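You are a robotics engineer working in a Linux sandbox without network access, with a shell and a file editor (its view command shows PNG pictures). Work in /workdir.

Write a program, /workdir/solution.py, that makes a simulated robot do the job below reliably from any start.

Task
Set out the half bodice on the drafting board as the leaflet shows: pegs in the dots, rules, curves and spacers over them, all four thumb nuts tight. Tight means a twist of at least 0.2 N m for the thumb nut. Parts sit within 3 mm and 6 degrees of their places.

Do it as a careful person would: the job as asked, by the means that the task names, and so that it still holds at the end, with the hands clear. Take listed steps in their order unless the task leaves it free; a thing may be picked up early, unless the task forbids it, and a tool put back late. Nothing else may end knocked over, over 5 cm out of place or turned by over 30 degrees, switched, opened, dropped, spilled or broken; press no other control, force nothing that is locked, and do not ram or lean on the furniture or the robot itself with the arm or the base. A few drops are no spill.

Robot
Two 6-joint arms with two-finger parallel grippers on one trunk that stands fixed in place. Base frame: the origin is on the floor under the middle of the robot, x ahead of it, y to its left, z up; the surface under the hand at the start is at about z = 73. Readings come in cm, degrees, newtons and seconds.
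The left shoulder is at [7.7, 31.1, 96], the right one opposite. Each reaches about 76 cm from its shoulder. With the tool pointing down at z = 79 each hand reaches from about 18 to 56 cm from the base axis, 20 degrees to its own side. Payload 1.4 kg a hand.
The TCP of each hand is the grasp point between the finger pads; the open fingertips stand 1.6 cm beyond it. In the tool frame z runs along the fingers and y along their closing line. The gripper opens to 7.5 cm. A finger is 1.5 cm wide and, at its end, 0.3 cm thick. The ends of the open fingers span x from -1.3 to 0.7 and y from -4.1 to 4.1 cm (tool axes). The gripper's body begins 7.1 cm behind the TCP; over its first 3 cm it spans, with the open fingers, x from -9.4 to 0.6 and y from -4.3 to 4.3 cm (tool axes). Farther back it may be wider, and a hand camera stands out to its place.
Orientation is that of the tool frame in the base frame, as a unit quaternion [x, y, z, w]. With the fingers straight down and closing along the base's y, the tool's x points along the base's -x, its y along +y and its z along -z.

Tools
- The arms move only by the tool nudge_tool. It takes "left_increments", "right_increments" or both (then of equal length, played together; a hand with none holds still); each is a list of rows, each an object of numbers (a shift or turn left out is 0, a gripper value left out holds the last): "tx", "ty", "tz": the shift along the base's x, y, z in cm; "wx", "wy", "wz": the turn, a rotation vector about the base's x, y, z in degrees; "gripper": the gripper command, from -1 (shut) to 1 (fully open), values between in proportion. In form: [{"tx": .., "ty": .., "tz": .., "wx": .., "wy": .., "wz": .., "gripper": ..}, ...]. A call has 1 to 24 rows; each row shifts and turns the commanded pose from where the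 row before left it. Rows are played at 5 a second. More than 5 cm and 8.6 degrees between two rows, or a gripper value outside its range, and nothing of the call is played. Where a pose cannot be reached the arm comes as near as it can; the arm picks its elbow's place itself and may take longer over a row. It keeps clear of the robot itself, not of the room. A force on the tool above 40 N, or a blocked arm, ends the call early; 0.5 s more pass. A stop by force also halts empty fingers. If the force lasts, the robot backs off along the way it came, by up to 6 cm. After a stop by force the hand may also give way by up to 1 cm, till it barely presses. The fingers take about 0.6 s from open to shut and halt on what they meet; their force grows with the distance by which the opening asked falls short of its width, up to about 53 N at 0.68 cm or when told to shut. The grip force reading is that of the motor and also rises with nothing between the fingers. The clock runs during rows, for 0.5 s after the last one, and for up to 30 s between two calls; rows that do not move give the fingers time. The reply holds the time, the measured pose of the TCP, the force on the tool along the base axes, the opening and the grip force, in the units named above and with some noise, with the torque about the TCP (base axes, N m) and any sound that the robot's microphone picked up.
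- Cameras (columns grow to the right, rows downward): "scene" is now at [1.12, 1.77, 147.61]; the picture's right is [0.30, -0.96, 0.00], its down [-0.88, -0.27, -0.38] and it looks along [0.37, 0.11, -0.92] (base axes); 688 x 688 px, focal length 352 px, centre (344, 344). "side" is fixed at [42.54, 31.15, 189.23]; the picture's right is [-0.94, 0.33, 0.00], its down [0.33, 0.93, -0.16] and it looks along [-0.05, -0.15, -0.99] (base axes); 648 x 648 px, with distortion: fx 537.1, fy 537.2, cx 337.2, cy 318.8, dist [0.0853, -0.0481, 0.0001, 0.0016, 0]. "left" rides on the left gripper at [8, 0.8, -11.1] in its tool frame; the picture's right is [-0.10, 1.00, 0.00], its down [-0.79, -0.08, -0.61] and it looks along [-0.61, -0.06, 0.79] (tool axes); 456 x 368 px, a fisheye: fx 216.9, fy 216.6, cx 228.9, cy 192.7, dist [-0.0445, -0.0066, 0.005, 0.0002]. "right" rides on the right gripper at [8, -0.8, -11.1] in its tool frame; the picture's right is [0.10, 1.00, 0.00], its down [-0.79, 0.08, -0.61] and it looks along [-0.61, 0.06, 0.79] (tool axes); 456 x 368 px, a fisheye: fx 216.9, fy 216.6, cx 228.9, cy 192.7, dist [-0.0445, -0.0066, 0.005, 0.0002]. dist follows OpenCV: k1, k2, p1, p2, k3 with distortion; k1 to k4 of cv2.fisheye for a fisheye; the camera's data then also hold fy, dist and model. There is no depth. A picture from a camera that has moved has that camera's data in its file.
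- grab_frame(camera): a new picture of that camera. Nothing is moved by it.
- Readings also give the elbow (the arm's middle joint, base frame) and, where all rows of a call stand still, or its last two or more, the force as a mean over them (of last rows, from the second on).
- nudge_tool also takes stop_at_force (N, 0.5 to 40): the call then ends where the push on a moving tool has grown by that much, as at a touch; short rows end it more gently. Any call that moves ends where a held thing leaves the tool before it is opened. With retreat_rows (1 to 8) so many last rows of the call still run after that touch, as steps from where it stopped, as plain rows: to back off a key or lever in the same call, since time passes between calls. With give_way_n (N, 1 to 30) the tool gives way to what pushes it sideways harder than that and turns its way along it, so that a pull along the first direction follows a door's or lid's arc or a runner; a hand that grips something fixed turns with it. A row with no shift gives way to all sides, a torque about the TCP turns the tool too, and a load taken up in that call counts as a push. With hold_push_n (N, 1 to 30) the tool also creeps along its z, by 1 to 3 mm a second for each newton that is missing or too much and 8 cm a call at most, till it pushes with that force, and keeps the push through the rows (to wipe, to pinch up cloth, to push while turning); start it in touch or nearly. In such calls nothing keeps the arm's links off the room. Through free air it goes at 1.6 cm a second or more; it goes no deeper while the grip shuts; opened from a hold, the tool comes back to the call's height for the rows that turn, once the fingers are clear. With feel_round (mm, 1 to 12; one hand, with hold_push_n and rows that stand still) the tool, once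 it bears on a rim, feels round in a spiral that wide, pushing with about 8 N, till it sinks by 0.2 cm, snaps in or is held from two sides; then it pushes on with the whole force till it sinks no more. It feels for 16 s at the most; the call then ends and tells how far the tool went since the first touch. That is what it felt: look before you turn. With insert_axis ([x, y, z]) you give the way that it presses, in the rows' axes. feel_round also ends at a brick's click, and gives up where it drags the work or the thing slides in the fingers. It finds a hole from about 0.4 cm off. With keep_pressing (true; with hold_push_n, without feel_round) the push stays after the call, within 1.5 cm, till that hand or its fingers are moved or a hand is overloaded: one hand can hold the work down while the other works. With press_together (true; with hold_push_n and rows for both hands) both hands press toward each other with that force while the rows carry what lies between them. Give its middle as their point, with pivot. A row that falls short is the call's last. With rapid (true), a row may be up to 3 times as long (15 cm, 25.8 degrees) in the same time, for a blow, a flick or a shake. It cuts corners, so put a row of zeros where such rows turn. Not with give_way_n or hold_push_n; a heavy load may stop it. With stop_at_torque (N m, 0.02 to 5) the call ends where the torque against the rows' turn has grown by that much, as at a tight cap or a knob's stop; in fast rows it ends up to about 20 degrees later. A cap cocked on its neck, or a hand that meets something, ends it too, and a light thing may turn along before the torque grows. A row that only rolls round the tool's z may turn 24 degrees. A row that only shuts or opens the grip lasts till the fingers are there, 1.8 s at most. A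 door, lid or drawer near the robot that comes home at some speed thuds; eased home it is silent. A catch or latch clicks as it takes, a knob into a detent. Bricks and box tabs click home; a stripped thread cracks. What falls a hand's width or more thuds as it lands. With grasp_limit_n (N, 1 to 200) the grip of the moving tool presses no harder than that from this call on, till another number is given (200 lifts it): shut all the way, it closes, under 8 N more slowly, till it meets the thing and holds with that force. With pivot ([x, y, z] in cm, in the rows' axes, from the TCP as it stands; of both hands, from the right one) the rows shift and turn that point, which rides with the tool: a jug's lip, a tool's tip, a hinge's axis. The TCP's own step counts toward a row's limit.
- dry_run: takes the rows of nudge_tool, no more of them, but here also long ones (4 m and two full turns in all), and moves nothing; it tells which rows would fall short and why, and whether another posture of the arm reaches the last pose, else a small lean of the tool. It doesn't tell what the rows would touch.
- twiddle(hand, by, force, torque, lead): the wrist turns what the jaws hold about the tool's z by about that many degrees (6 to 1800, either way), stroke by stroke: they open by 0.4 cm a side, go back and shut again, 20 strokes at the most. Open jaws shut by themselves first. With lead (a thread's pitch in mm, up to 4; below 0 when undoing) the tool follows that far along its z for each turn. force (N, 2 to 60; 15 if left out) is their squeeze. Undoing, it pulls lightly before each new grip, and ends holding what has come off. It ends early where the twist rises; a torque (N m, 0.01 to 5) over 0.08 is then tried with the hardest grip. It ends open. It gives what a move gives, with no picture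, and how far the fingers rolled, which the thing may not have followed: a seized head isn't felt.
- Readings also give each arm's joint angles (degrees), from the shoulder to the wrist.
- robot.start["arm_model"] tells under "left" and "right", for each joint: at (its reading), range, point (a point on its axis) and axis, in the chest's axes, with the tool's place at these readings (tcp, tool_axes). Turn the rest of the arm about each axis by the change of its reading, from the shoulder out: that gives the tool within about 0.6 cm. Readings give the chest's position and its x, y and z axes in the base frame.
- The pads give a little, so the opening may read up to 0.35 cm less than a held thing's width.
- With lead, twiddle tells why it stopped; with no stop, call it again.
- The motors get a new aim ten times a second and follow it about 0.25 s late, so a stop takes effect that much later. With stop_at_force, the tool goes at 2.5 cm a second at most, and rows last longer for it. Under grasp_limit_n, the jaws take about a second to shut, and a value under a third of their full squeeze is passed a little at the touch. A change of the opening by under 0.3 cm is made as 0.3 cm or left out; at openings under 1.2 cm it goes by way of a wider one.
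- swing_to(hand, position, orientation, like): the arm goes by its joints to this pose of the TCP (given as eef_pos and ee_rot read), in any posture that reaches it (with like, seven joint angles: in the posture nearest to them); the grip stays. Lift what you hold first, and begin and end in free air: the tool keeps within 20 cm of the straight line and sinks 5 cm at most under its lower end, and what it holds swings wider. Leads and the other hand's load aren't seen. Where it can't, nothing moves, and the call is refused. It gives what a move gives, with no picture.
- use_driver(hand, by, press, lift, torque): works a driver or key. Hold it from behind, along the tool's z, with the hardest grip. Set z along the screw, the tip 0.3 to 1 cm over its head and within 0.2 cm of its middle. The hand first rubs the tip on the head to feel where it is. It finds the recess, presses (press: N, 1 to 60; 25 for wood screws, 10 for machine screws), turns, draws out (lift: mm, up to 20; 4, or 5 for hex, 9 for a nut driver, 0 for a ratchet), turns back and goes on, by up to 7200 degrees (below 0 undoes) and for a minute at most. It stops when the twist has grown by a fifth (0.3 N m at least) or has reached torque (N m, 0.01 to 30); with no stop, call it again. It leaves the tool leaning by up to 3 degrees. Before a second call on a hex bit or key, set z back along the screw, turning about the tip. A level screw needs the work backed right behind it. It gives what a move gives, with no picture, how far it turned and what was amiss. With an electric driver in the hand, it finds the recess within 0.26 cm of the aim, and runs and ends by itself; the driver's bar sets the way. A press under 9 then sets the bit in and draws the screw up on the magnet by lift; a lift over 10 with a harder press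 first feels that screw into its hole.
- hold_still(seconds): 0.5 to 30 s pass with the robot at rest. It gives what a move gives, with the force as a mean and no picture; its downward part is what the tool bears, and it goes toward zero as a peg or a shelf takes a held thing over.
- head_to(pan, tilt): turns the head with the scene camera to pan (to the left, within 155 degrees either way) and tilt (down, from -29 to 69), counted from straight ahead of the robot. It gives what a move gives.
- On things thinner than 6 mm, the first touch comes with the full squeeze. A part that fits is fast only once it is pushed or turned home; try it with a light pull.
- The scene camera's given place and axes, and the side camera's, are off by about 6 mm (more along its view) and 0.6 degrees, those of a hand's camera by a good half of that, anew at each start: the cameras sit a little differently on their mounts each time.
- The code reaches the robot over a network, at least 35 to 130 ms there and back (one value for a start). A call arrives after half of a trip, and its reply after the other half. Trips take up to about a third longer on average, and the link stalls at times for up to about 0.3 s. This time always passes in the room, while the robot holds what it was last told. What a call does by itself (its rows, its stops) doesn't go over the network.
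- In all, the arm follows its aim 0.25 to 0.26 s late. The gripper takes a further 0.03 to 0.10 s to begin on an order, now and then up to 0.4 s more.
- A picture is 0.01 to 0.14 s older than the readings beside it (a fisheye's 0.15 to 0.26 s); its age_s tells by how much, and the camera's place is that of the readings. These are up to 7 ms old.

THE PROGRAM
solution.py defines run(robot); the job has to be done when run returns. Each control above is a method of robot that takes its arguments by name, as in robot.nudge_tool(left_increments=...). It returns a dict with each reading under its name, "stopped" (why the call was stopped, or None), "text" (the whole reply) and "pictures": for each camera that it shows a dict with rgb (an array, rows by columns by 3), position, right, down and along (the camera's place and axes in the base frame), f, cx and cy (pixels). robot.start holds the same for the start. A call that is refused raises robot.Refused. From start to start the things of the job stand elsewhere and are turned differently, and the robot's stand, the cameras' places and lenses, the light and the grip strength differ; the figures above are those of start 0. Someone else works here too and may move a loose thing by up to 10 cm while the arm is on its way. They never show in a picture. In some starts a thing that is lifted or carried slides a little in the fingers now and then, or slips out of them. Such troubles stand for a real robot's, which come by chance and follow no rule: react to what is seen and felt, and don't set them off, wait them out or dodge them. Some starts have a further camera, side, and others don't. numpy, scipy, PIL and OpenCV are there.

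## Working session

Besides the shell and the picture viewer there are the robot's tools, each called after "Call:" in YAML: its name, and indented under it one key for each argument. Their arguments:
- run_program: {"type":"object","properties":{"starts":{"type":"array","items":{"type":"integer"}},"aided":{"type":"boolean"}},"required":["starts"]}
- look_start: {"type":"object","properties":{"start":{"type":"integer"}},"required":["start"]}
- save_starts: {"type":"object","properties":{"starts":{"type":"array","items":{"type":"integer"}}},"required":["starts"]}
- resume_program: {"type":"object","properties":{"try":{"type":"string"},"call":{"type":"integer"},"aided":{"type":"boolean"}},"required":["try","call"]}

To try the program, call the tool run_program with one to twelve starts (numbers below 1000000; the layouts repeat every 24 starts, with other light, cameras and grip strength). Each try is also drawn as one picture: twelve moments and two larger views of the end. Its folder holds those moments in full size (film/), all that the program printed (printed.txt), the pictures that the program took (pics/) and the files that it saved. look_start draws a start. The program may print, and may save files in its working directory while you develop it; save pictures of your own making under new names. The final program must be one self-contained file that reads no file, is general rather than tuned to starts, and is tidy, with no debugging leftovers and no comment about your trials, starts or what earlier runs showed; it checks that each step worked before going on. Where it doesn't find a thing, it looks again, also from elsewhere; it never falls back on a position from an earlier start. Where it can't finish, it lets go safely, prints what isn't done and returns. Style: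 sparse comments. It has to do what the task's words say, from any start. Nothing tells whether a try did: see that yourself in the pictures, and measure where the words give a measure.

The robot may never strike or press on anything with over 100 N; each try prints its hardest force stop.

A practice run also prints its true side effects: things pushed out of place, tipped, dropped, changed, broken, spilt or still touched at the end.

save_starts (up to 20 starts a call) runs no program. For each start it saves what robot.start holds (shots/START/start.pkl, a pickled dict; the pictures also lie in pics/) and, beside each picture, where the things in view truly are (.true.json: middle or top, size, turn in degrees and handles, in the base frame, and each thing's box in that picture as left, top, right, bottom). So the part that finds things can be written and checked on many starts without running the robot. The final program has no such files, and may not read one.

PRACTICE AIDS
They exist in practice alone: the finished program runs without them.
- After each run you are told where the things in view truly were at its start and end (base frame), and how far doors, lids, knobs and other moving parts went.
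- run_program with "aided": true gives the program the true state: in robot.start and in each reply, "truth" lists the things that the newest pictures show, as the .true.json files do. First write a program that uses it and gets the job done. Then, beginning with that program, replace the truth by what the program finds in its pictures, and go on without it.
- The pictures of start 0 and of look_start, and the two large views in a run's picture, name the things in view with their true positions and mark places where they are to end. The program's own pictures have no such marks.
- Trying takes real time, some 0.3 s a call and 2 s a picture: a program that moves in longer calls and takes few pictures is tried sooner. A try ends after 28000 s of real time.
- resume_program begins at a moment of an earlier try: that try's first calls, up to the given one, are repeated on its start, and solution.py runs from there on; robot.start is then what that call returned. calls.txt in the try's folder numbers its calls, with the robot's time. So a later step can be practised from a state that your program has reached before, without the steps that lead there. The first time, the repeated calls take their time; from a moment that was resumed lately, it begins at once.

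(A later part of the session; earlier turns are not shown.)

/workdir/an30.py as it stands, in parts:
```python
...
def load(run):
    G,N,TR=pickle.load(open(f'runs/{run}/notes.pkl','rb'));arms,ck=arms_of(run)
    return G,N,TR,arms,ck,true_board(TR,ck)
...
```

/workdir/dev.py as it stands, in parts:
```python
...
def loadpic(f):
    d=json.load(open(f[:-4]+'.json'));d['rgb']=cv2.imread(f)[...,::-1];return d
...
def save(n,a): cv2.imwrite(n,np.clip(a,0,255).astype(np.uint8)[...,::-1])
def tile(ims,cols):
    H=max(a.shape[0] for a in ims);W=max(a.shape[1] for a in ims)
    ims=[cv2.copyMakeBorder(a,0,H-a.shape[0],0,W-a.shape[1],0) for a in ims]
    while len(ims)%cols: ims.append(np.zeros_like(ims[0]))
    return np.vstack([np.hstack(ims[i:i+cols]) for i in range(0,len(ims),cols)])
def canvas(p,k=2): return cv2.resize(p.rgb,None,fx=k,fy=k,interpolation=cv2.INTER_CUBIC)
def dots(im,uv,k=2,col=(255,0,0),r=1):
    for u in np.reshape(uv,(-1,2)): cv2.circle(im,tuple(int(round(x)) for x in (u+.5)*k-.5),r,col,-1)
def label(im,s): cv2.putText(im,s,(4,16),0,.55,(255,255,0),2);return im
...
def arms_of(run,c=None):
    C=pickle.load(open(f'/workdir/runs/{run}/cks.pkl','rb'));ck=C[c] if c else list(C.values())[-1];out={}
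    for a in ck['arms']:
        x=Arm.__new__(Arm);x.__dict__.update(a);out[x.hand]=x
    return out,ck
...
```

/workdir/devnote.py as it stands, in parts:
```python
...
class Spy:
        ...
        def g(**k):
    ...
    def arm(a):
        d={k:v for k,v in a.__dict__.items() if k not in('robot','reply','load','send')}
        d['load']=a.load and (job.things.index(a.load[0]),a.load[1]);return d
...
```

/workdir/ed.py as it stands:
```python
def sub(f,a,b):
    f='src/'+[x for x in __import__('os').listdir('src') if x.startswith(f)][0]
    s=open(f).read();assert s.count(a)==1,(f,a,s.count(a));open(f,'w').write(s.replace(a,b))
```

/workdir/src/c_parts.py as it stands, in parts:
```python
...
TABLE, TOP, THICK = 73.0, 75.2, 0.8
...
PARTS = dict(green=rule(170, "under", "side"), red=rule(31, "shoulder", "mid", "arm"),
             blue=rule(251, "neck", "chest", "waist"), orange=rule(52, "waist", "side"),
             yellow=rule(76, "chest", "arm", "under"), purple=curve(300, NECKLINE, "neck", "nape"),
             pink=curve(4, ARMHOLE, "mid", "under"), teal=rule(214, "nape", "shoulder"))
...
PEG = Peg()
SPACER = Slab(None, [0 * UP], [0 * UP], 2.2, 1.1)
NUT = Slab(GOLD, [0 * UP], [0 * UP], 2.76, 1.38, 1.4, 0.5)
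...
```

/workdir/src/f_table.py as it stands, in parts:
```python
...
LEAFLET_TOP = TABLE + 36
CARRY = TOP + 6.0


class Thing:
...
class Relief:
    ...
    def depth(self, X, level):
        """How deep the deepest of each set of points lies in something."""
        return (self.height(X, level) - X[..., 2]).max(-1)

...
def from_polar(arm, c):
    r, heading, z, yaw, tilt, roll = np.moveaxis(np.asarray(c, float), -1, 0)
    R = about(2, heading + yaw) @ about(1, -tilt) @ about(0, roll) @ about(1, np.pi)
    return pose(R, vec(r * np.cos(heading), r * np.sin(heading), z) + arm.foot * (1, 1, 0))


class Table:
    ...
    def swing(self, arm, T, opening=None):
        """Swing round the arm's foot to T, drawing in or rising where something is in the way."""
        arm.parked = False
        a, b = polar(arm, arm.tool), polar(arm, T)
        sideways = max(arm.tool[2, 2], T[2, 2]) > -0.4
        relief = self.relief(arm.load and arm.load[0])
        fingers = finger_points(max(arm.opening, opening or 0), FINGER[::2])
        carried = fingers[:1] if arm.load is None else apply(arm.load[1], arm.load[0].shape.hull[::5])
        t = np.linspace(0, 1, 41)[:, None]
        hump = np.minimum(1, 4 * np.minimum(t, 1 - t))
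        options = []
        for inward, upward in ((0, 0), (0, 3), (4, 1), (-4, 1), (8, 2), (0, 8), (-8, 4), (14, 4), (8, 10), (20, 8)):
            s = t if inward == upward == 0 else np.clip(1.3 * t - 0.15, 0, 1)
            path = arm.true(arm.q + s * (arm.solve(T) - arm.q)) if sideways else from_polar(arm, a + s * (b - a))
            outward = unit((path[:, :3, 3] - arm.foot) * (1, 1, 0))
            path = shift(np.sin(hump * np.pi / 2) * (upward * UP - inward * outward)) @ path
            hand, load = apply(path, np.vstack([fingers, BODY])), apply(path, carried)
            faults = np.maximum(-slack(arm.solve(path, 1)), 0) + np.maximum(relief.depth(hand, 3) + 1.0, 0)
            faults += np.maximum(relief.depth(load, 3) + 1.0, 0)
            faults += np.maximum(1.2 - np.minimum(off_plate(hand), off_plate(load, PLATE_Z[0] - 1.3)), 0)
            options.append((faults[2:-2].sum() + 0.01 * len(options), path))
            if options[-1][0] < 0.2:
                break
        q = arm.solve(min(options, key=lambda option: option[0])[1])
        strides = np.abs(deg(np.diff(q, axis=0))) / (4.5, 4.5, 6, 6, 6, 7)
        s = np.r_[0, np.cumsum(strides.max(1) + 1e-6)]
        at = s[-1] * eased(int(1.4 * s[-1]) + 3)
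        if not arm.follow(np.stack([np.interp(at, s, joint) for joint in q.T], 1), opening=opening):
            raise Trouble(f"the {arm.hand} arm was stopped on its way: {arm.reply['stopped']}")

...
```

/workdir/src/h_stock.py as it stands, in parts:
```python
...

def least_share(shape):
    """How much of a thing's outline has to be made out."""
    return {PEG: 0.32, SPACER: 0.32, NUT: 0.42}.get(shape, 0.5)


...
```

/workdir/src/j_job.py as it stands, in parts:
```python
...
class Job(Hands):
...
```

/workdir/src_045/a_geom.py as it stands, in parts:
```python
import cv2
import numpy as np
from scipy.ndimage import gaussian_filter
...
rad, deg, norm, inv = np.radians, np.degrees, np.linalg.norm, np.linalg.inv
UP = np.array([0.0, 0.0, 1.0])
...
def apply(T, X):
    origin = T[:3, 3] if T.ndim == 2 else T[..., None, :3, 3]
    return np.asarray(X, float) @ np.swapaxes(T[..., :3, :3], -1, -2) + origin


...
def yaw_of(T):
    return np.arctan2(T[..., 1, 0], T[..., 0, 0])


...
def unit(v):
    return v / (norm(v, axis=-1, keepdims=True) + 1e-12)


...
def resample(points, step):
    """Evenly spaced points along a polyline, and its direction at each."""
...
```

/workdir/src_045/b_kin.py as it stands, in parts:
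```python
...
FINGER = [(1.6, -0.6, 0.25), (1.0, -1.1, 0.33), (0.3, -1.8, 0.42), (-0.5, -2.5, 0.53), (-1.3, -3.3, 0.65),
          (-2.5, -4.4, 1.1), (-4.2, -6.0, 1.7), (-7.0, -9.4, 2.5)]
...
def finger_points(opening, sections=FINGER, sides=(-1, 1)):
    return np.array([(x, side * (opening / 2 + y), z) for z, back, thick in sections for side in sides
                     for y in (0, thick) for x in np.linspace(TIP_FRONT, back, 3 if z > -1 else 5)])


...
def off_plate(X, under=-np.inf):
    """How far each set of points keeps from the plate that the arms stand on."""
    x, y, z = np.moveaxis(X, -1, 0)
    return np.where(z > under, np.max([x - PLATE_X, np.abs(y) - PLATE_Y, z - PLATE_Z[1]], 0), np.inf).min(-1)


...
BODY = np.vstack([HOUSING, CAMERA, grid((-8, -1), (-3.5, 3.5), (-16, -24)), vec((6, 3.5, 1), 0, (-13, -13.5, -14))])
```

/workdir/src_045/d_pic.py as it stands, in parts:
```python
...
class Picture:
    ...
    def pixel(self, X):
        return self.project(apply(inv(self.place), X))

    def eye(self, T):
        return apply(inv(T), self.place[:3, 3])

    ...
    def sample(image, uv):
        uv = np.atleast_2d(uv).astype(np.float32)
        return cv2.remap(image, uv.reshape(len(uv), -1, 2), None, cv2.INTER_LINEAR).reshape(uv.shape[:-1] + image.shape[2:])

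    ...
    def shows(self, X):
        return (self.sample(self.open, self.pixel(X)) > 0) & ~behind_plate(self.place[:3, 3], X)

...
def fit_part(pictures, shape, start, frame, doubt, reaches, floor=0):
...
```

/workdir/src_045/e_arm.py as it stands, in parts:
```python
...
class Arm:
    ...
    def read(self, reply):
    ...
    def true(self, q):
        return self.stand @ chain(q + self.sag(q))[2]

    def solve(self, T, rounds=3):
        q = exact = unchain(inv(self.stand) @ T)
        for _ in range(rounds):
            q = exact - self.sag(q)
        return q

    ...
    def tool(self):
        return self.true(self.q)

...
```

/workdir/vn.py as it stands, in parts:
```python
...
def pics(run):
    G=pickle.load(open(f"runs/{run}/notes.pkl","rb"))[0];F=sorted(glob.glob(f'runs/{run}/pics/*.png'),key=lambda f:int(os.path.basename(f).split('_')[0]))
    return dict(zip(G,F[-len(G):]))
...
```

Call:
resume_program:
  try: "044_start100"
  call: 724
  aided: true

```text
start 100: the program ran to its end; ended at 1559 s after 181 calls; force stops 0; side effects: df shoulder is still touched; picture: runs/047_start100/film.png
truly, at the start (base frame, cm): drafting board middle [37.3, 11.6, 75.9], turned -88.0 degrees; brass peg middle [57.7, 35.5, 75.8], turned 90.0 degrees; brass peg middle [57.6, 31.5, 75.8], turned 90.0 degrees; brass peg middle [57.6, 23.5, 75.8], turned 90.0 degrees; brass peg middle [57.6, 19.5, 75.8], turned 90.0 degrees; blue centre line rule middle [39.3, 40.8, 73.4], turned 1.0 degrees; red armhole line rule middle [32.4, 53.5, 73.4], turned -3.0 degrees; green side seam rule middle [32.0, -18.3, 73.4], turned 0.0 degrees; yellow chest line rule middle [46.0, 47.0, 73.4], turned -180.0 degrees; orange waist line rule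 middle [47.9, 60.0, 73.4], turned 175.0 degrees; purple neckline curve middle [29.1, -30.0, 73.4], turned -75.0 degrees; teal shoulder rule middle [59.7, -26.8, 73.4], turned -47.0 degrees; pink armhole curve middle [41.4, -31.1, 73.4], turned -89.0 degrees; black spacer middle [59.1, -1.4, 73.4], turned 41.0 degrees; black spacer middle [57.9, 10.4, 73.4], turned 124.0 degrees; black spacer middle [58.9, 4.3, 73.4], turned 143.0 degrees
truly, at the end (base frame, cm): drafting board middle [37.3, 11.6, 75.9], turned -88.0 degrees; brass peg middle [29.6, 29.0, 76.0], turned 47.0 degrees; brass peg middle [48.8, 24.7, 76.0], turned 77.0 degrees; brass peg middle [30.0, 18.9, 76.0], turned 47.0 degrees; blue centre line rule middle [49.5, 8.3, 75.6], turned -88.0 degrees; red armhole line rule middle [30.0, 18.9, 75.6], turned -88.0 degrees; green side seam rule middle [27.0, -0.3, 75.6], turned 100.0 degrees; yellow chest line rule middle [37.5, 9.0, 76.4], turned -178.0 degrees; orange waist line rule middle [39.3, -8.7, 76.4], turned -178.0 degrees; purple neckline curve middle [44.2, 28.4, 76.7], turned -87.0 degrees; teal shoulder rule middle [44.9, -2.4, 85.8], turned 40.0 degrees; pink armhole curve middle [36.8, 3.1, 75.6], turned -132.0 degrees; black spacer middle [30.0, 19.0, 76.4], turned 73.0 degrees; black spacer middle [39.7, 32.1, 75.6], turned 147.0 degrees; black spacer middle [29.6, 29.1, 76.4], turned -145.0 degrees; thumb nut middle [71.2, -21.8, 73.7], turned 30.0 degrees
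```

```bash
cd /workdir; cut -c1-260 runs/047_start100/notes.txt
```

```text
c724 t0 w864 PLAN the pink part right turn 3.20 tilt -20.00 -20.00 0.00 0.00 [ 10.  56.  85.  54.  18. -58.] [62. 81. 25. 99.  4. -8.]
c730 t1229 w871 sight #730 pink 1.00 116 moved [-0.58 -2.16] -0.28
c730 t1229 w871 sight #730 pink 1.00 116 moved [-0.58 -2.15] -0.28
c732 t1231 w873 sight #732 pink 0.95 104 moved [0.3  0.85] 0.01
c732 t1231 w873 sight #732 pink 0.94 103 moved [0.29 0.85] 0.03
c733 t1233 w873 land [-0.21 -0.74  0.48]
c736 t1238 w875 grip pink over 0.11 off [-0.28 -1.64  1.44] width 2.38
c738 t1240 w878 held #738 pink 0.97 69 [0] moved [ 0.98  0.15 -0.31] [ 0.05 -0.59  1.12]
c738 t1240 w878 meeting 32.79 9.63 2.50 51.00 [31.76 11.48 88.72] [ 52.  20. 126. -24. -16. -24.] [ -6.  37. 110.  57.  46. -75.] [  4.  42. 104.  66.  42. -63.]
c745 t1257 w891 offered #745 pink 0.89 98 [-0.06 -0.82 -1.22] [-0.5  -0.51 -0.56] hand [-0.13  0.31  6.21] [ 0.03  0.06 -0.18  0.05  0.1   0.18]
c748 t1259 w894 offered #748 pink 0.84 97 [0.16 0.25 0.15] [ 0.05  0.05 -0.15] hand [0.02 0.11 4.09] [-0.04  0.01 -0.25  0.03  0.22  0.2 ]
c751 t1262 w896 offered #751 pink 0.77 89 [-0.05  0.47 -0.44] [0.14 0.3  0.17] hand [ 0.1  -0.    2.23] [ 0.02 -0.03 -0.19  0.04  0.38  0.35]
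c753 t1266 w899 reach [1.57 0.38 0.68] [ 0.11 -0.27 -0.04]
c754 t1266 w900 both #754 pink 0 0
c755 t1268 w901 taken 2.45 [-2.8, -0.3, 0.3]
c761 t1287 w914 follow [(np.float64(0.9710144927536232), 134)] [np.float64(0.028349859018179054)]
c765 t1294 w920 held #765 pink 0.43 37 [0] moved [0.09 0.43 0.16] [-0.16 -0.06 -0.14]
c767 t1298 w924 down 0.21 [2.46 2.03] [ 0.5  -0.85 -0.03] [-4.6, 0.0, 5.7]
c768 t1300 w929 down 0.08 [3.66 2.97] [ 0.78 -1.08 -0.02] [-3.9, 3.5, 7.2]
c770 t1303 w933 CHECKPOINT
c781 t1327 w943 view #774 pink True [39.12 16.63 75.2 ] -64.75
c781 t1327 w943 view #777 pink True [39.12 16.63 75.2 ] -64.75
c781 t1327 w943 view #781 pink True [39.12 16.63 75.2 ] -64.75
c781 t1327 w943 TRUTH pink [([39.5, 17.7, 75.6], -67.0, 180)]
c781 t1327 w943 PLAN the pink part left turn 3.20 tilt -20.00 -20.00 0.00 0.00 [-28.  58.  74.  68.  -5.  21.] [-45.  41. 103.  56.  -7.  26.]
c785 t1335 w946 sight #785 pink 1.00 87 moved [-3.    2.43] -2.26
c785 t1335 w946 sight #785 pink 1.00 87 moved [-2.95  2.42] -2.20
c787 t1337 w947 sight #787 pink 0.99 85 moved [0.03 0.01] -0.20
c787 t1337 w947 sight #787 pink 1.00 85 moved [0.04 0.02] -0.18
c788 t1339 w948 land [ 1.49 -0.01  0.7 ]
c792 t1344 w968 grip pink over -0.01 off [0.56 0.49 0.48] width 2.34
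c794 t1346 w972 held #794 pink 0.98 56 [0] moved [-0.47  0.17 -0.23] [0.02 0.15 0.71]
c794 t1346 w973 meeting 32.34 5.88 0.14 35.00 [ 41.23 -10.52  94.2 ] [-40.  27. 121. -46.  34.  18.] [  3.  34. 100.  45. -48.  71.] [ -5.  38.  90.  60. -48.  59.]
c801 t1366 w988 offered #801 pink 0.94 108 [ 0.5  -1.06 -1.14] [ 0.01 -0.61 -0.25] hand [-0.02  0.37  6.1 ] [ 0.09  0.09 -0.4  -0.27 -0.14  0.2 ]
c804 t1369 w991 offered #804 pink 0.93 108 [-0.96  0.32  0.22] [ 0.35 -0.37  0.21] hand [-0.1  -0.2   3.92] [-0.01  0.09 -0.13 -0.23 -0.14  0.05]
c807 t1372 w993 offered #807 pink 0.93 108 [-0.3  -0.1  -0.54] [-0.86  0.52 -0.17] hand [-0.28  0.01  2.25] [-0.    0.09 -0.22  0.07 -0.14 -0.11]
c809 t1376 w996 reach [-0.68  0.83  0.58] [0.11 0.24 0.36]
c810 t1376 w996 both #810 pink 0 0
c811 t1377 w998 taken 2.30 [1.4, -1.0, 0.3]
c817 t1395 w1010 follow [(np.float64(0.9714285714285714), 136)] [np.float64(0.03439135991534856)]
c820 t1401 w1014 held #820 pink 0.95 92 [0] moved [ 0.63  0.29 -0.53] [ 0.34  0.36 -0.49]
c822 t1404 w1017 down 0.18 [-1.93 -0.44] [-0.04  0.49  0.11] [1.0, 0.9, 4.5]
c823 t1406 w1022 down 0.03 [-5.03  0.08] [0.12 1.45 0.07] [0.3, 0.1, 5.8]
c825 t1409 w1029 CHECKPOINT
c835 t1430 w1039 view #828 pink False [37.27  2.1  75.2 ] -132.15
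c835 t1430 w1039 view #831 pink False [37.27  2.1  75.2 ] -132.15
c835 t1430 w1039 view #835 pink False [37.27  2.1  75.2 ] -132.15
c835 t1430 w1039 TRUTH pink [([36.8, 3.1, 75.6], -132.0, 0)]
c835 t1430 w1039 PLAN the teal part right turn 2.23 tilt 48.00 48.00 0.00 0.00 [12. 61. 76. 17. 39. 49.] [  58.   83.   25.  118.  -29. -148.]
c838 t1434 w1041 sight #838 teal 0.95 105 moved [ 0.98 -1.23] -0.45
c838 t1434 w1041 sight #838 teal 0.94 104 moved [ 0.98 -1.22] -0.43
c840 t1437 w1042 sight #840 teal 0.72 80 moved [-5.24  4.41] -0.05
c840 t1437 w1042 sight #840 teal 0.12 11 moved [ 43.17 -63.39] -15.11
c840 t1437 w1042 sight #840 teal 0.94 104 moved [-0.5  -0.56] -0.06
c841 t1439 w1043 land [-1.19  0.34  0.33]
c844 t1443 w1045 grip teal over -0.03 off [-0.37 -0.01  0.09] width 2.48
c846 t1445 w1047 held #846 teal 0.73 48 [0] moved [ 0.1   0.32 -0.4 ] [ 0.02  0.32 -0.25]
c846 t1445 w1047 meeting 28.30 4.09 0.65 -20.00 [43.39 -3.48 86.2 ] [ 16.  39.  93.  40. -37.  90.] [-31.  24. 133. -49.  38.  26.] [-24.  19. 143. -52.  45.  29.]
c853 t1464 w1058 offered #853 teal 0.95 105 [-0.13  0.1  -1.94] [-1.06  0.25 -0.55] hand [0.1  0.2  6.35] [-0.12 -0.02 -0.03 -0.59 -0.13 -0.24]
c856 t1467 w1060 offered #856 teal 0.93 103 [ 0.31 -0.04  0.1 ] [ 0.51  0.15 -0.09] hand [-0.3   0.33  4.15] [-0.04 -0.05 -0.21 -0.65 -0.01 -0.1 ]
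c859 t1470 w1062 offered #859 teal 0.93 103 [ 0.02  0.1  -0.44] [-0.09  0.01  0.14] hand [ 0.09 -0.16  2.22] [-0.07 -0.05 -0.32 -0.28  0.   -0.1 ]
c861 t1474 w1065 reach [ 0.22 -1.5  -0.35] [-0.2  -0.46  0.06]
c862 t1474 w1065 both #862 teal 0 0
c863 t1475 w1066 taken 2.52 [-0.6, 1.1, -0.3]
c871 t1495 w1080 follow [(np.float64(0.9712230215827338), 135)] [np.float64(0.023076865867273783)]
c874 t1502 w1085 held #874 teal 0.91 82 [0] moved [1.57 0.03 0.1 ] [-0.03 -0.7  -0.07]
c876 t1505 w1089 down 0.29 [-0.27  0.62] [ 0.05  0.02 -0.02] [1.3, -0.5, 3.3]
c877 t1507 w1095 down 0.15 [-0.43  0.95] [ 0.21  0.11 -0.02] [-5.4, 2.6, 6.9]
c879 t1510 w1105 CHECKPOINT
c889 t1531 w1114 view #882 teal True [35.75 24.27 75.2 ] 25.26
c889 t1531 w1114 view #885 teal True [35.75 24.27 75.2 ] 25.26
c889 t1531 w1114 view #889 teal True [35.75 24.27 75.2 ] 25.26
c889 t1531 w1114 TRUTH teal [([35.7, 24.0, 75.6], 101.0, 180)]
c889 t1531 w1114 PLAN the teal part left turn 2.49 tilt -20.00 -20.00 0.00 0.00 [-26.  41. 107.  45. -14.  53.] [-2. 46. 94. 61. -2. 11.]
c892 t1535 w1116 sight #892 teal 0.98 109 moved [0.12 0.17] 0.06
c892 t1535 w1116 sight #892 teal 0.98 109 moved [0.12 0.17] 0.06
c894 t1538 w1117 sight #894 teal 1.00 111 moved [ 0.23 -0.19] 0.05
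c894 t1538 w1117 sight #894 teal 1.00 111 moved [ 0.22 -0.2 ] 0.05
c895 t1540 w1118 land [ 0.52 -0.18 -0.22]
c899 t1545 w1141 grip teal over 0.02 off [-0.16  2.29  0.92] width 2.48
c901 t1547 w1146 held #901 teal 0.94 64 [0] moved [ 0.22 -0.13 -0.55] [-0.02 -1.37 -0.08]
c901 t1547 w1146 meeting 31.78 9.14 2.32 51.00 [45.23 -1.91 86.07] [-32.  29. 125. -37.  27.  30.] [ 14.  46.  77.  56. -46.  80.] [  7.  52.  67.  67. -46.  69.]
c905 t1559 w1154 SHORT 0 38 ['right hand out of reach, approached as far as the arm can: row 16 (row 16: joint 4 at its end (1 is at the shoulder); short by 3.1 cm and 3.0 degrees)', "right joints allow a turn about the tool's z of: [90.0, -30.0]"] [  6.  51. 
c905 t1559 w1154 EXC Traceback (most recent call last):
  File "solution.py", line 2458, in run
    if thing.shape is face: j.bring(place)
                            ~~~~~~~^^^^^^^
  File "solution.py", line 2340, in bring
    return self.turn_over(arm)
           ~~~~~~~~~~~~~~^^^^^
  File "solution.py", line 2087, in turn_over
    self.swing(taker, part @ lift(STAND_OFF) @ grip, opening)
    ~~~~~~~~~~^^^^^^^^^^^^^^^^^^^^^^^^^^^^^^^^^^^^^^^^^^^^^^^
  File "solution.py", line 1146, in swing
    raise Trouble(f"the {arm.hand} arm was stopped on its way: {arm.reply['stopped']}")
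<run_path>.Trouble: the right arm was stopped on its way: None

c905 t1559 w1154 CHECKPOINT
```

View /workdir/runs/047_start100/film.png

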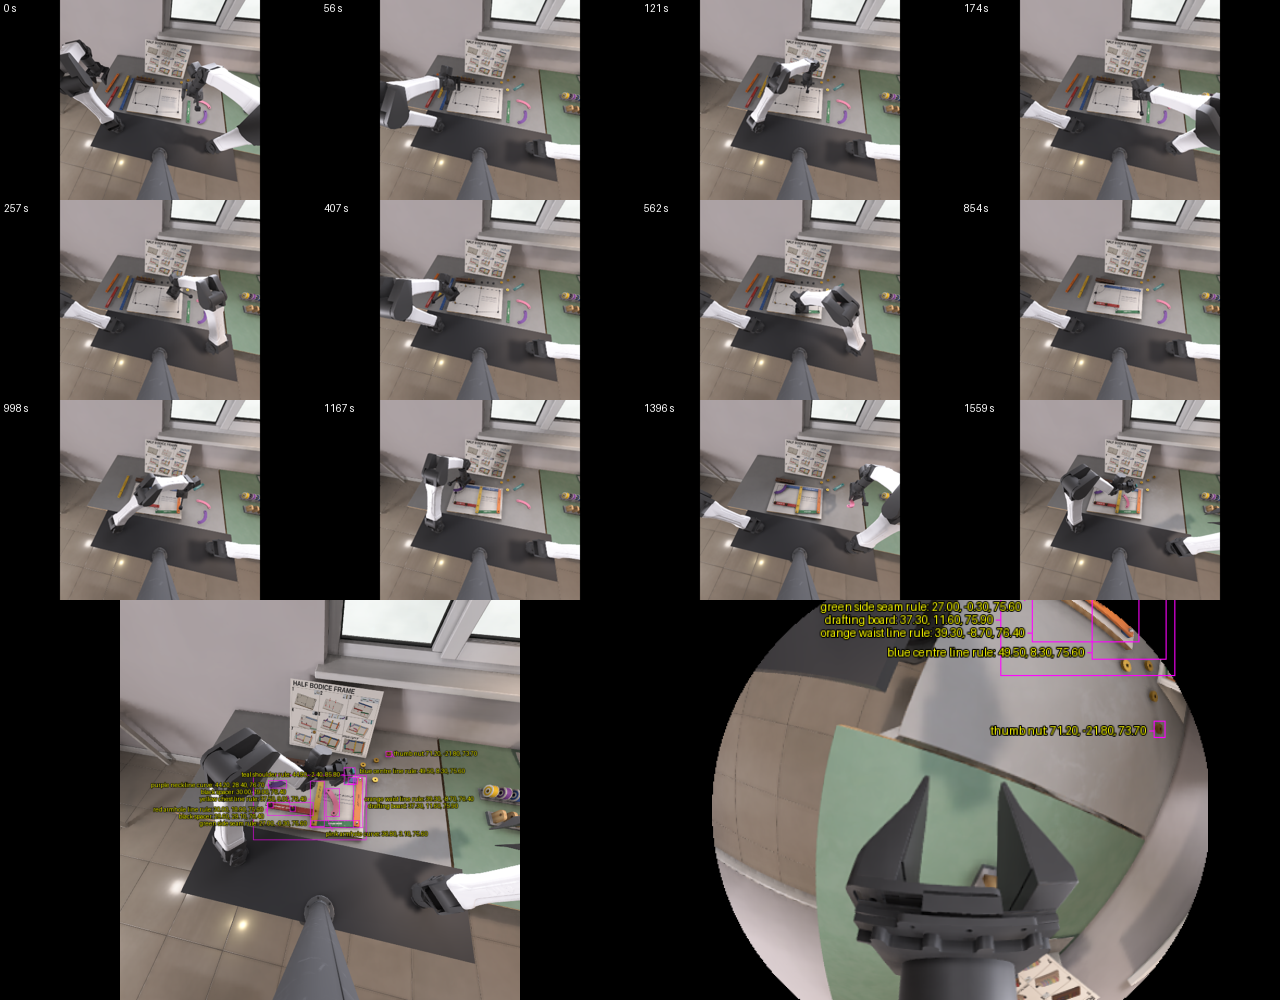

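```bash
cd /workdir; python3 vn.py 047_start100 745 754 765 801 810 853 862 882 885 889 892 838 -k 1 -n 4 -p; cat > an72.py <<'E'
from dev import *
import builtins
L=[];builtins.note=lambda *a:L.append(a)
SH={**{n:s for n,(s,_) in PARTS.items()},'peg':PEG,'nut':NUT,'spacer':SPACER}
arms,ck=arms_of('047_start100')
job=Job.__new__(Job);job.__dict__.update(ck['job']);job.arms=list(arms.values())
job.things=[Thing(t['name'],SH[t['name']],t['pose']) for t in ck['things'] if t['name']!='teal']
relief=job.relief();arm=arms['right'];print(job.leaflet[:3,3],deg(yaw_of(job.leaflet)))
q0=arm.solve(from_polar(arm,(29,-rad(85),97,0,0,0)));q1=rad([7,52,67,67,-46,69.])
t=np.linspace(0,1,11)[:,None];path=arm.true(q0+t*(q1-q0))
hand=apply(path,np.vstack([finger_points(4.6,FINGER[::2]),BODY]))
print(np.c_[path[:,:3,3],relief.depth(hand,3),off_plate(hand),hand[...,0].max(1),hand[...,2].min(1)])
E
python3 an72.py
```

```text
[67.84 11.2  73.  ] -1.5000000000000002
[[  8.52 -58.91  97.   -22.4   16.41  13.62  95.4 ]
 [ 15.23 -58.94  96.04 -21.24  16.38  20.17  94.24]
 [ 21.97 -57.6   95.16 -20.16  14.91  26.8   93.16]
 [ 28.46 -54.88  94.36 -19.19  12.99  33.3   92.19]
 [ 34.41 -50.86  93.62 -18.31  13.07  39.42  91.31]
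 [ 39.58 -45.67  92.95 -17.53  16.71  44.93  90.53]
 [ 43.73 -39.49  92.32 -16.84  19.74  49.61  89.84]
 [ 46.69 -32.53  91.73 -16.24  22.21  53.23  89.24]
 [ 48.32 -25.04  91.16 -15.71  24.39  55.61  88.71]
 [ 48.56 -17.27  90.59 -15.24  25.62  56.62  88.24]
 [ 47.37  -9.51  90.01 -11.02  25.89  56.49  87.49]]
```

View /workdir/v/a.png

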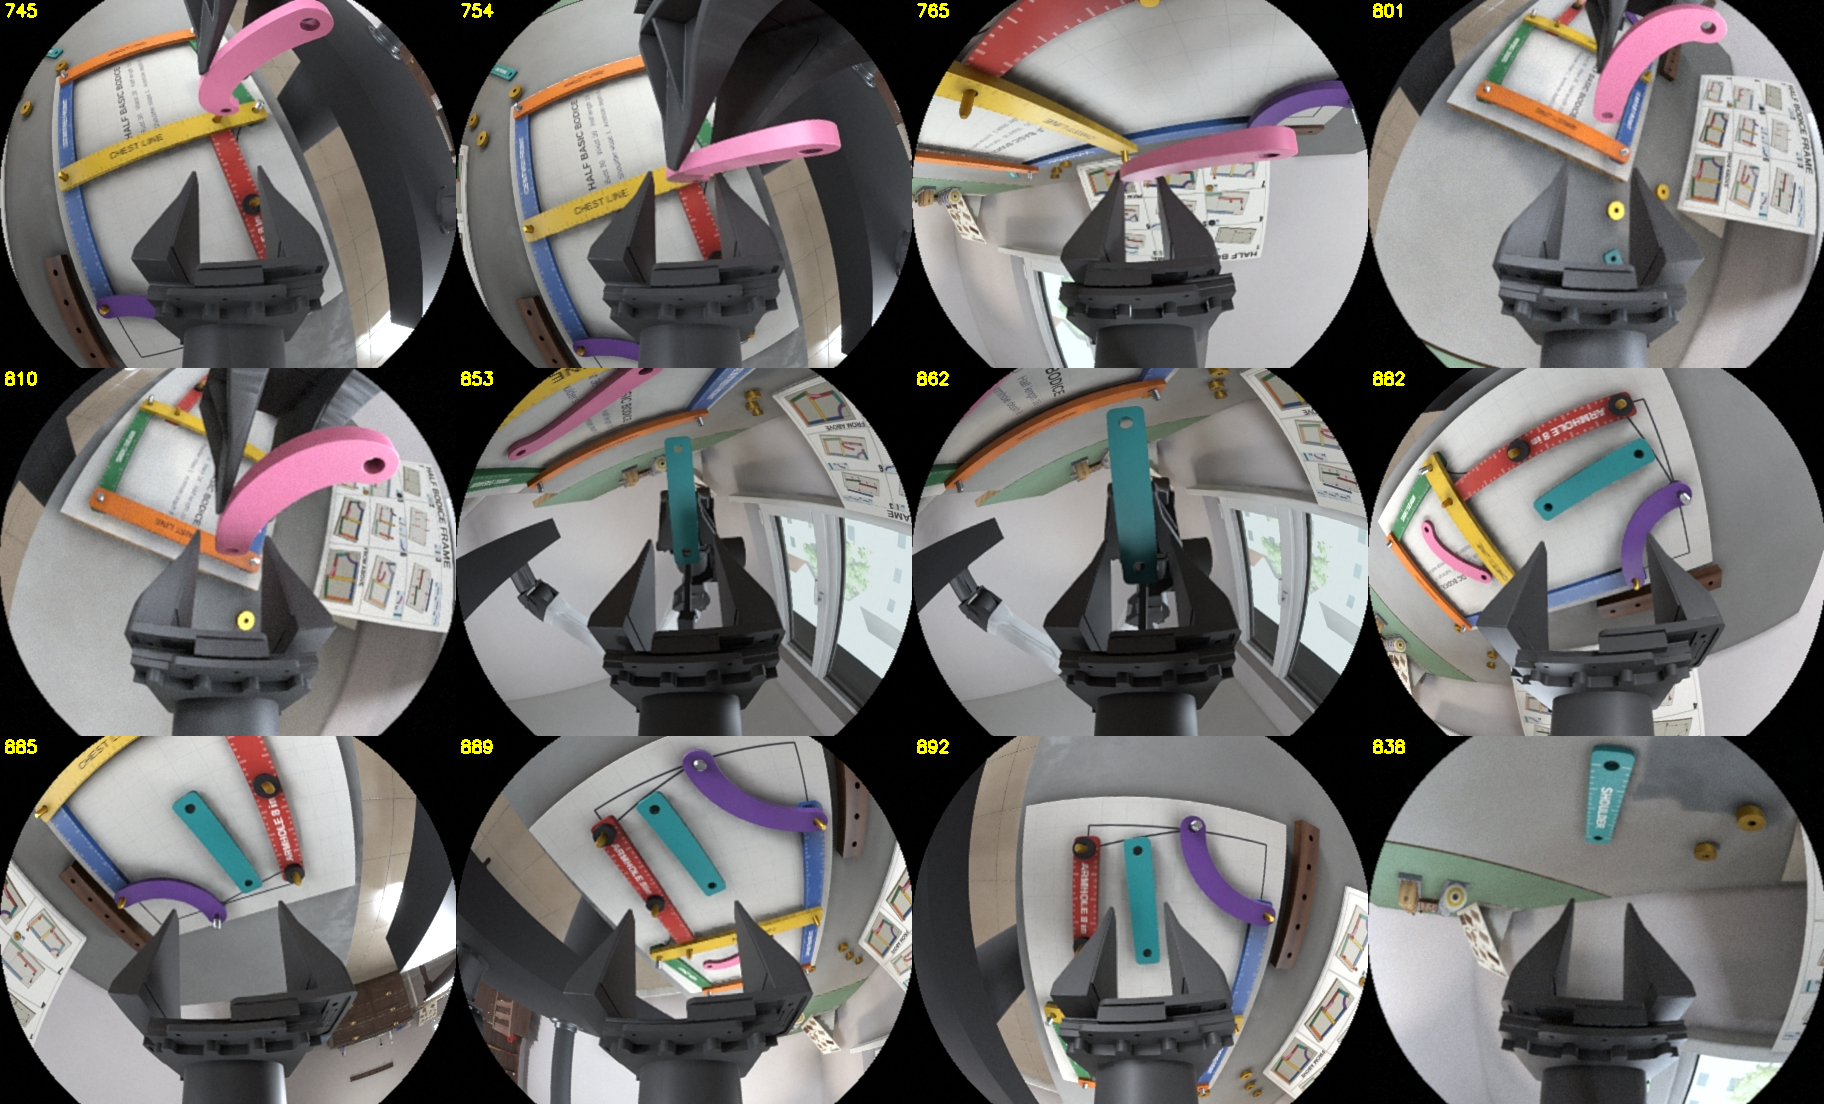

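```bash
cd /workdir; python3 - <<'E'
from ed import sub
sub('f','''        sideways = max(arm.tool[2, 2], T[2, 2]) > -0.4
''','')
sub('f','''        for inward, upward in ((0, 0), (0, 3), (4, 1), (-4, 1), (8, 2), (0, 8), (-8, 4), (14, 4), (8, 10), (20, 8)):
''','''        for by_joints, (inward, upward) in product((False, True), DETOURS):
''')
sub('f','''if sideways else''','''if by_joints else''')
sub('f','''CARRY = TOP + 6.0
''','''CARRY = TOP + 6.0
DETOURS = (0, 0), (0, 3), (4, 1), (-4, 1), (8, 2), (0, 8), (-8, 4), (14, 4), (8, 10), (20, 8)
''')
sub('a','''import cv2
''','''from itertools import product

import cv2
''')
sub('h','''def least_share(shape):''','''def lettering(picture, shape, T):
    """How much fine detail the busiest stretch of a part's upper face shows; NaN if little of it is in view."""
    spine, ways = resample(shape.spine, 0.1)
    X = apply(T, spine[:, None] + np.cross(ways, UP)[:, None] * np.linspace(-0.7, 0.7, 9)[:, None] + THICK * UP)
    level = np.log(picture.sample(picture.grey, picture.pixel(X)) + 40)
    detail = np.abs(gaussian_filter(level, (0.8, 0.8)) - gaussian_filter(level, (4, 0.8))).mean(1)
    usable = picture.shows(X).all(1) & (norm(spine[:, None] - shape.holes, axis=2).min(1) > 1.4)
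    sums, counts = (np.convolve(a, np.ones(50), "same") for a in (detail * usable, usable))
    return np.max(sums / np.maximum(counts, 30)) if usable.mean() > 0.4 else np.nan


def least_share(shape):''')
E
head -5 src/a_geom.py
cat > an73.py <<'E'
from vn import *
import collections
R=collections.defaultdict(list)
for run in sorted(glob.glob('runs/044_*')+glob.glob('runs/047_*')+glob.glob('runs/043_*')):
    run=run[5:]
    try: N=pickle.load(open(f'runs/{run}/notes.pkl','rb'))[1];P=pics(run)
    except Exception: continue
    last={}
    for tag,m,place,op,name,T in N:
        if tag in('sight','view') and name in PARTS and T is not None: last.setdefault(m,[]).append((place,op,name,T))
    for m,L in last.items():
        p=Picture(loadpic(P[m]));p.place,op,name,_=L[0];p.open=cv2.imdecode(op,0);sh=SH[name]
        if run.startswith('047') and name=='pink': continue
        T,share,c=max((fit_part([p],sh,l[3],l[3],(.003,.003,.04,.4,.4,.03),(6,4,2.5,1.5)) for l in L),key=lambda f:f[2])
        if share<.5: continue
        if run.startswith('047') and m>880: name+=' down'
        R[name].append((lettering(p,sh,T)*1000,run[-3:],m,int(deg(np.arccos(unit(p.eye(T))[2])))))
for n,v in R.items():
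    a=np.array([x[0] for x in v]);g=sorted([x for x in v if np.isfinite(x[0])])
    print(n,len(a),'nan',np.isnan(a).sum(),np.nanpercentile(a,[0,10,50,90,100]).round(1),[(round(float(x[0]),1),)+x[1:] for x in (g[-3:] if n in('pink','purple','teal down') else g[:3])])
E
python3 an73.py
```

```text
from itertools import product

import cv2
import numpy as np
from scipy.ndimage import gaussian_filter
green 31 nan 1 [22.5 37.9 43.9 58.  63.4] [(22.5, 't99', 300, 42), (35.8, 't98', 363, 21), (36.8, 't97', 285, 21)]
red 29 nan 1 [23.2 47.5 56.7 61.6 66.7] [(23.2, '104', 350, 52), (25.7, '104', 348, 39), (45.2, '104', 342, 27)]
blue 26 nan 0 [20.4 24.1 30.2 34.6 46.3] [(20.4, '102', 444, 34), (23.1, '102', 442, 25), (23.5, 't97', 364, 43)]
orange 37 nan 0 [14.3 15.7 19.6 26.3 29.5] [(14.3, '102', 577, 32), (14.9, 't98', 606, 24), (15.1, '102', 582, 44)]
yellow 28 nan 0 [18.  21.4 24.6 33.  35.7] [(18.0, '102', 631, 21), (19.1, '102', 633, 29), (20.5, 't98', 661, 20)]
purple 53 nan 0 [ 2.   2.4  7.7 32.6 46.5] [(44.4, '101', 689, 7), (44.4, '101', 698, 7), (46.5, '101', 692, 8)]
pink 24 nan 0 [ 1.8  2.8  6.8 24.4 33.5] [(24.5, 't96', 729, 45), (28.3, 't98', 912, 36), (33.5, 't98', 914, 49)]
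teal 59 nan 0 [16.1 27.3 38.  47.2 58.9] [(16.1, '100', 840, 70), (19.8, 't96', 774, 21), (20.6, '100', 838, 51)]
```

```bash
cd /workdir; cat > an74.py <<'E'
from vn import *
ims=[]
for run,ms in (('047_start100',(882,885,889,892,894,838)),('044_start101',(689,692)),('044_start98',(912,914)),('044_start96',(729,)),('044_start102',(577,))):
    N=pickle.load(open(f'runs/{run}/notes.pkl','rb'))[1];P=pics(run)
    for m in ms:
        L=[n for n in N if n[1]==m and n[0] in('sight','view')]
        p=Picture(loadpic(P[m]));p.place=L[0][2];p.open=cv2.imdecode(L[0][3],0);sh=SH[L[0][4]]
        T,share,c=max((fit_part([p],sh,l[5],l[5],(.003,.003,.04,.4,.4,.03),(6,4,2.5,1.5)) for l in L),key=lambda f:f[2])
        print(run,m,L[0][4],share,c,lettering(p,sh,T)*1000)
        im=canvas(p,1);dots(im,p.pixel(apply(T,sh.spine+UP*.8)),1,(0,255,0),0);ims.append(label(im,str(m)))
save('v/a.png',tile(ims,4))
E
python3 an74.py
```

```text
047_start100 882 teal 0.0 0 7.904877467080952
047_start100 885 teal 0.09009009009009009 10 9.659401575724283
047_start100 889 teal 0.07207207207207207 8 10.974013347489137
047_start100 892 teal 0.11764705882352941 8 5.589977904067686
047_start100 894 teal 0.0 0 10.810348701973757
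047_start100 838 teal 0.9459459459459459 105 20.57295286971511
044_start101 689 purple 0.925 111 44.392811600118876
044_start101 692 purple 0.9333333333333333 112 46.45977007846037
044_start98 912 pink 0.8620689655172413 100 28.336104731230684
044_start98 914 pink 0.9619047619047619 101 33.52683004535114
044_start96 729 pink 0.8706896551724138 101 24.465755941346288
044_start102 577 orange 0.9885714285714285 173 14.296811460517347
```

View /workdir/v/a.png

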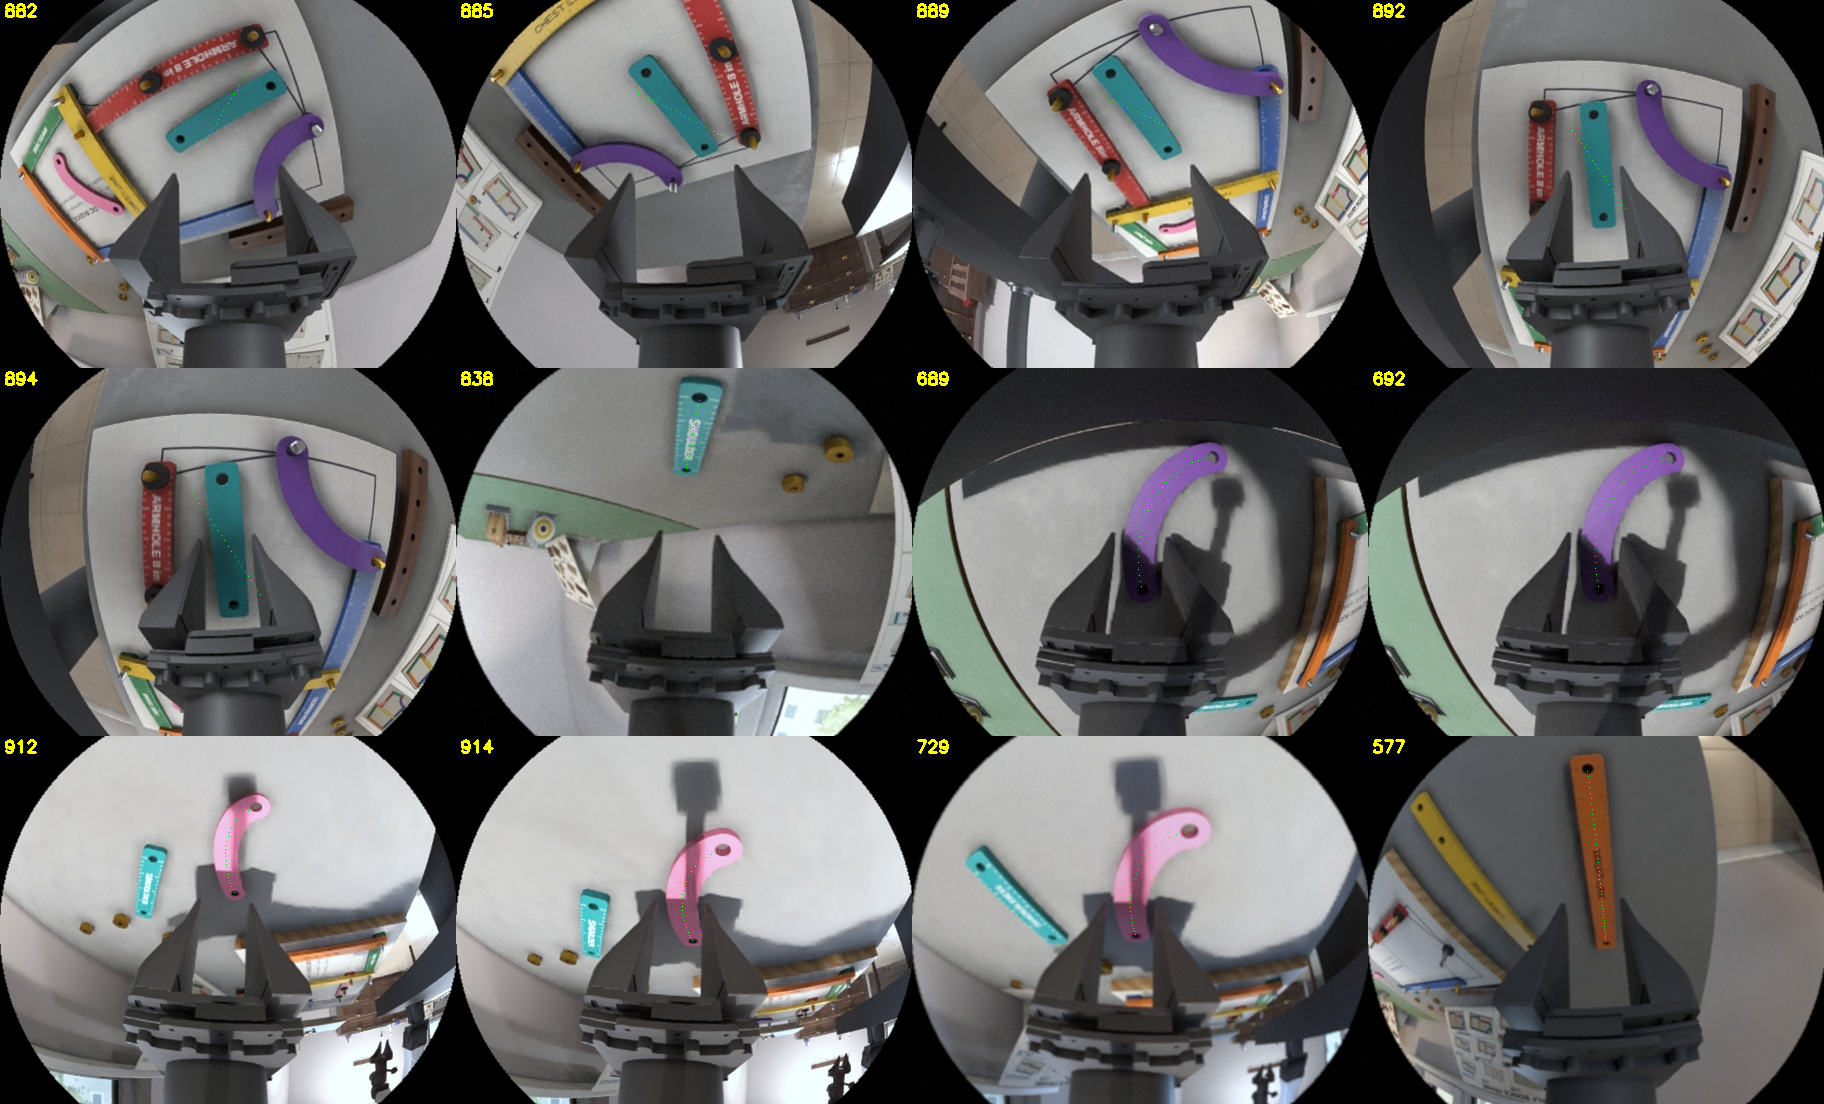

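```bash
cd /workdir; python3 - <<'E'
from ed import sub
sub('h','''    level = np.log(picture.sample(picture.grey, picture.pixel(X)) + 40)
    detail = np.abs(gaussian_filter(level, (0.8, 0.8)) - gaussian_filter(level, (4, 0.8))).mean(1)
''','''    level = gaussian_filter(np.log(picture.sample(picture.grey, picture.pixel(X)) + 40), 0.6)
    detail = np.abs(level - median_filter(level, (13, 1))).clip(max=0.06).mean(1)
''')
sub('a','import gaussian_filter','import gaussian_filter, median_filter')
s=open('an73.py').read()
s=s.replace("        if run.startswith('047') and name=='pink': continue\n","        if run.startswith('047') and (770<m<800 or m>880): sh=sh.reverse\n")
open('an73.py','w').write(s)
E
python3 an73.py
```

```text
green 31 nan 1 [17.3 25.7 29.  31.6 32.2] [(17.3, 't99', 300, 42), (25.6, 't98', 369, 20), (25.7, 't97', 285, 21)]
red 29 nan 1 [17.1 30.3 32.8 34.7 35.6] [(17.1, '104', 350, 52), (21.7, '104', 348, 39), (28.9, '104', 342, 27)]
blue 26 nan 0 [18.5 20.8 24.4 27.3 28. ] [(18.5, '102', 444, 34), (20.0, 't97', 362, 31), (20.8, 't97', 364, 43)]
orange 37 nan 0 [14.1 15.5 20.  22.8 25.2] [(14.1, '102', 579, 43), (14.1, '102', 582, 44), (14.5, '102', 577, 32)]
yellow 28 nan 0 [17.5 21.1 24.2 25.7 27.3] [(17.5, 't98', 663, 29), (19.5, '102', 633, 29), (19.8, '102', 631, 21)]
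purple 53 nan 0 [0.8 1.2 2.6 4.6 6.9] [(5.4, 't96', 659, 28), (6.8, '103', 706, 8), (6.9, '103', 708, 13)]
pink 34 nan 0 [1.  1.3 2.6 5.6 6.7] [(6.2, '101', 755, 34), (6.3, '103', 775, 58), (6.7, '101', 757, 47)]
teal 59 nan 0 [11.8 22.2 28.4 31.7 33.5] [(11.8, '100', 840, 70), (16.6, '100', 775, 58), (16.7, 't96', 774, 21)]
teal down 5 nan 0 [2.7 2.7 2.9 3.7 4.3] [(2.9, '100', 885, 29), (3.0, '100', 882, 15), (4.3, '100', 894, 13)]
```

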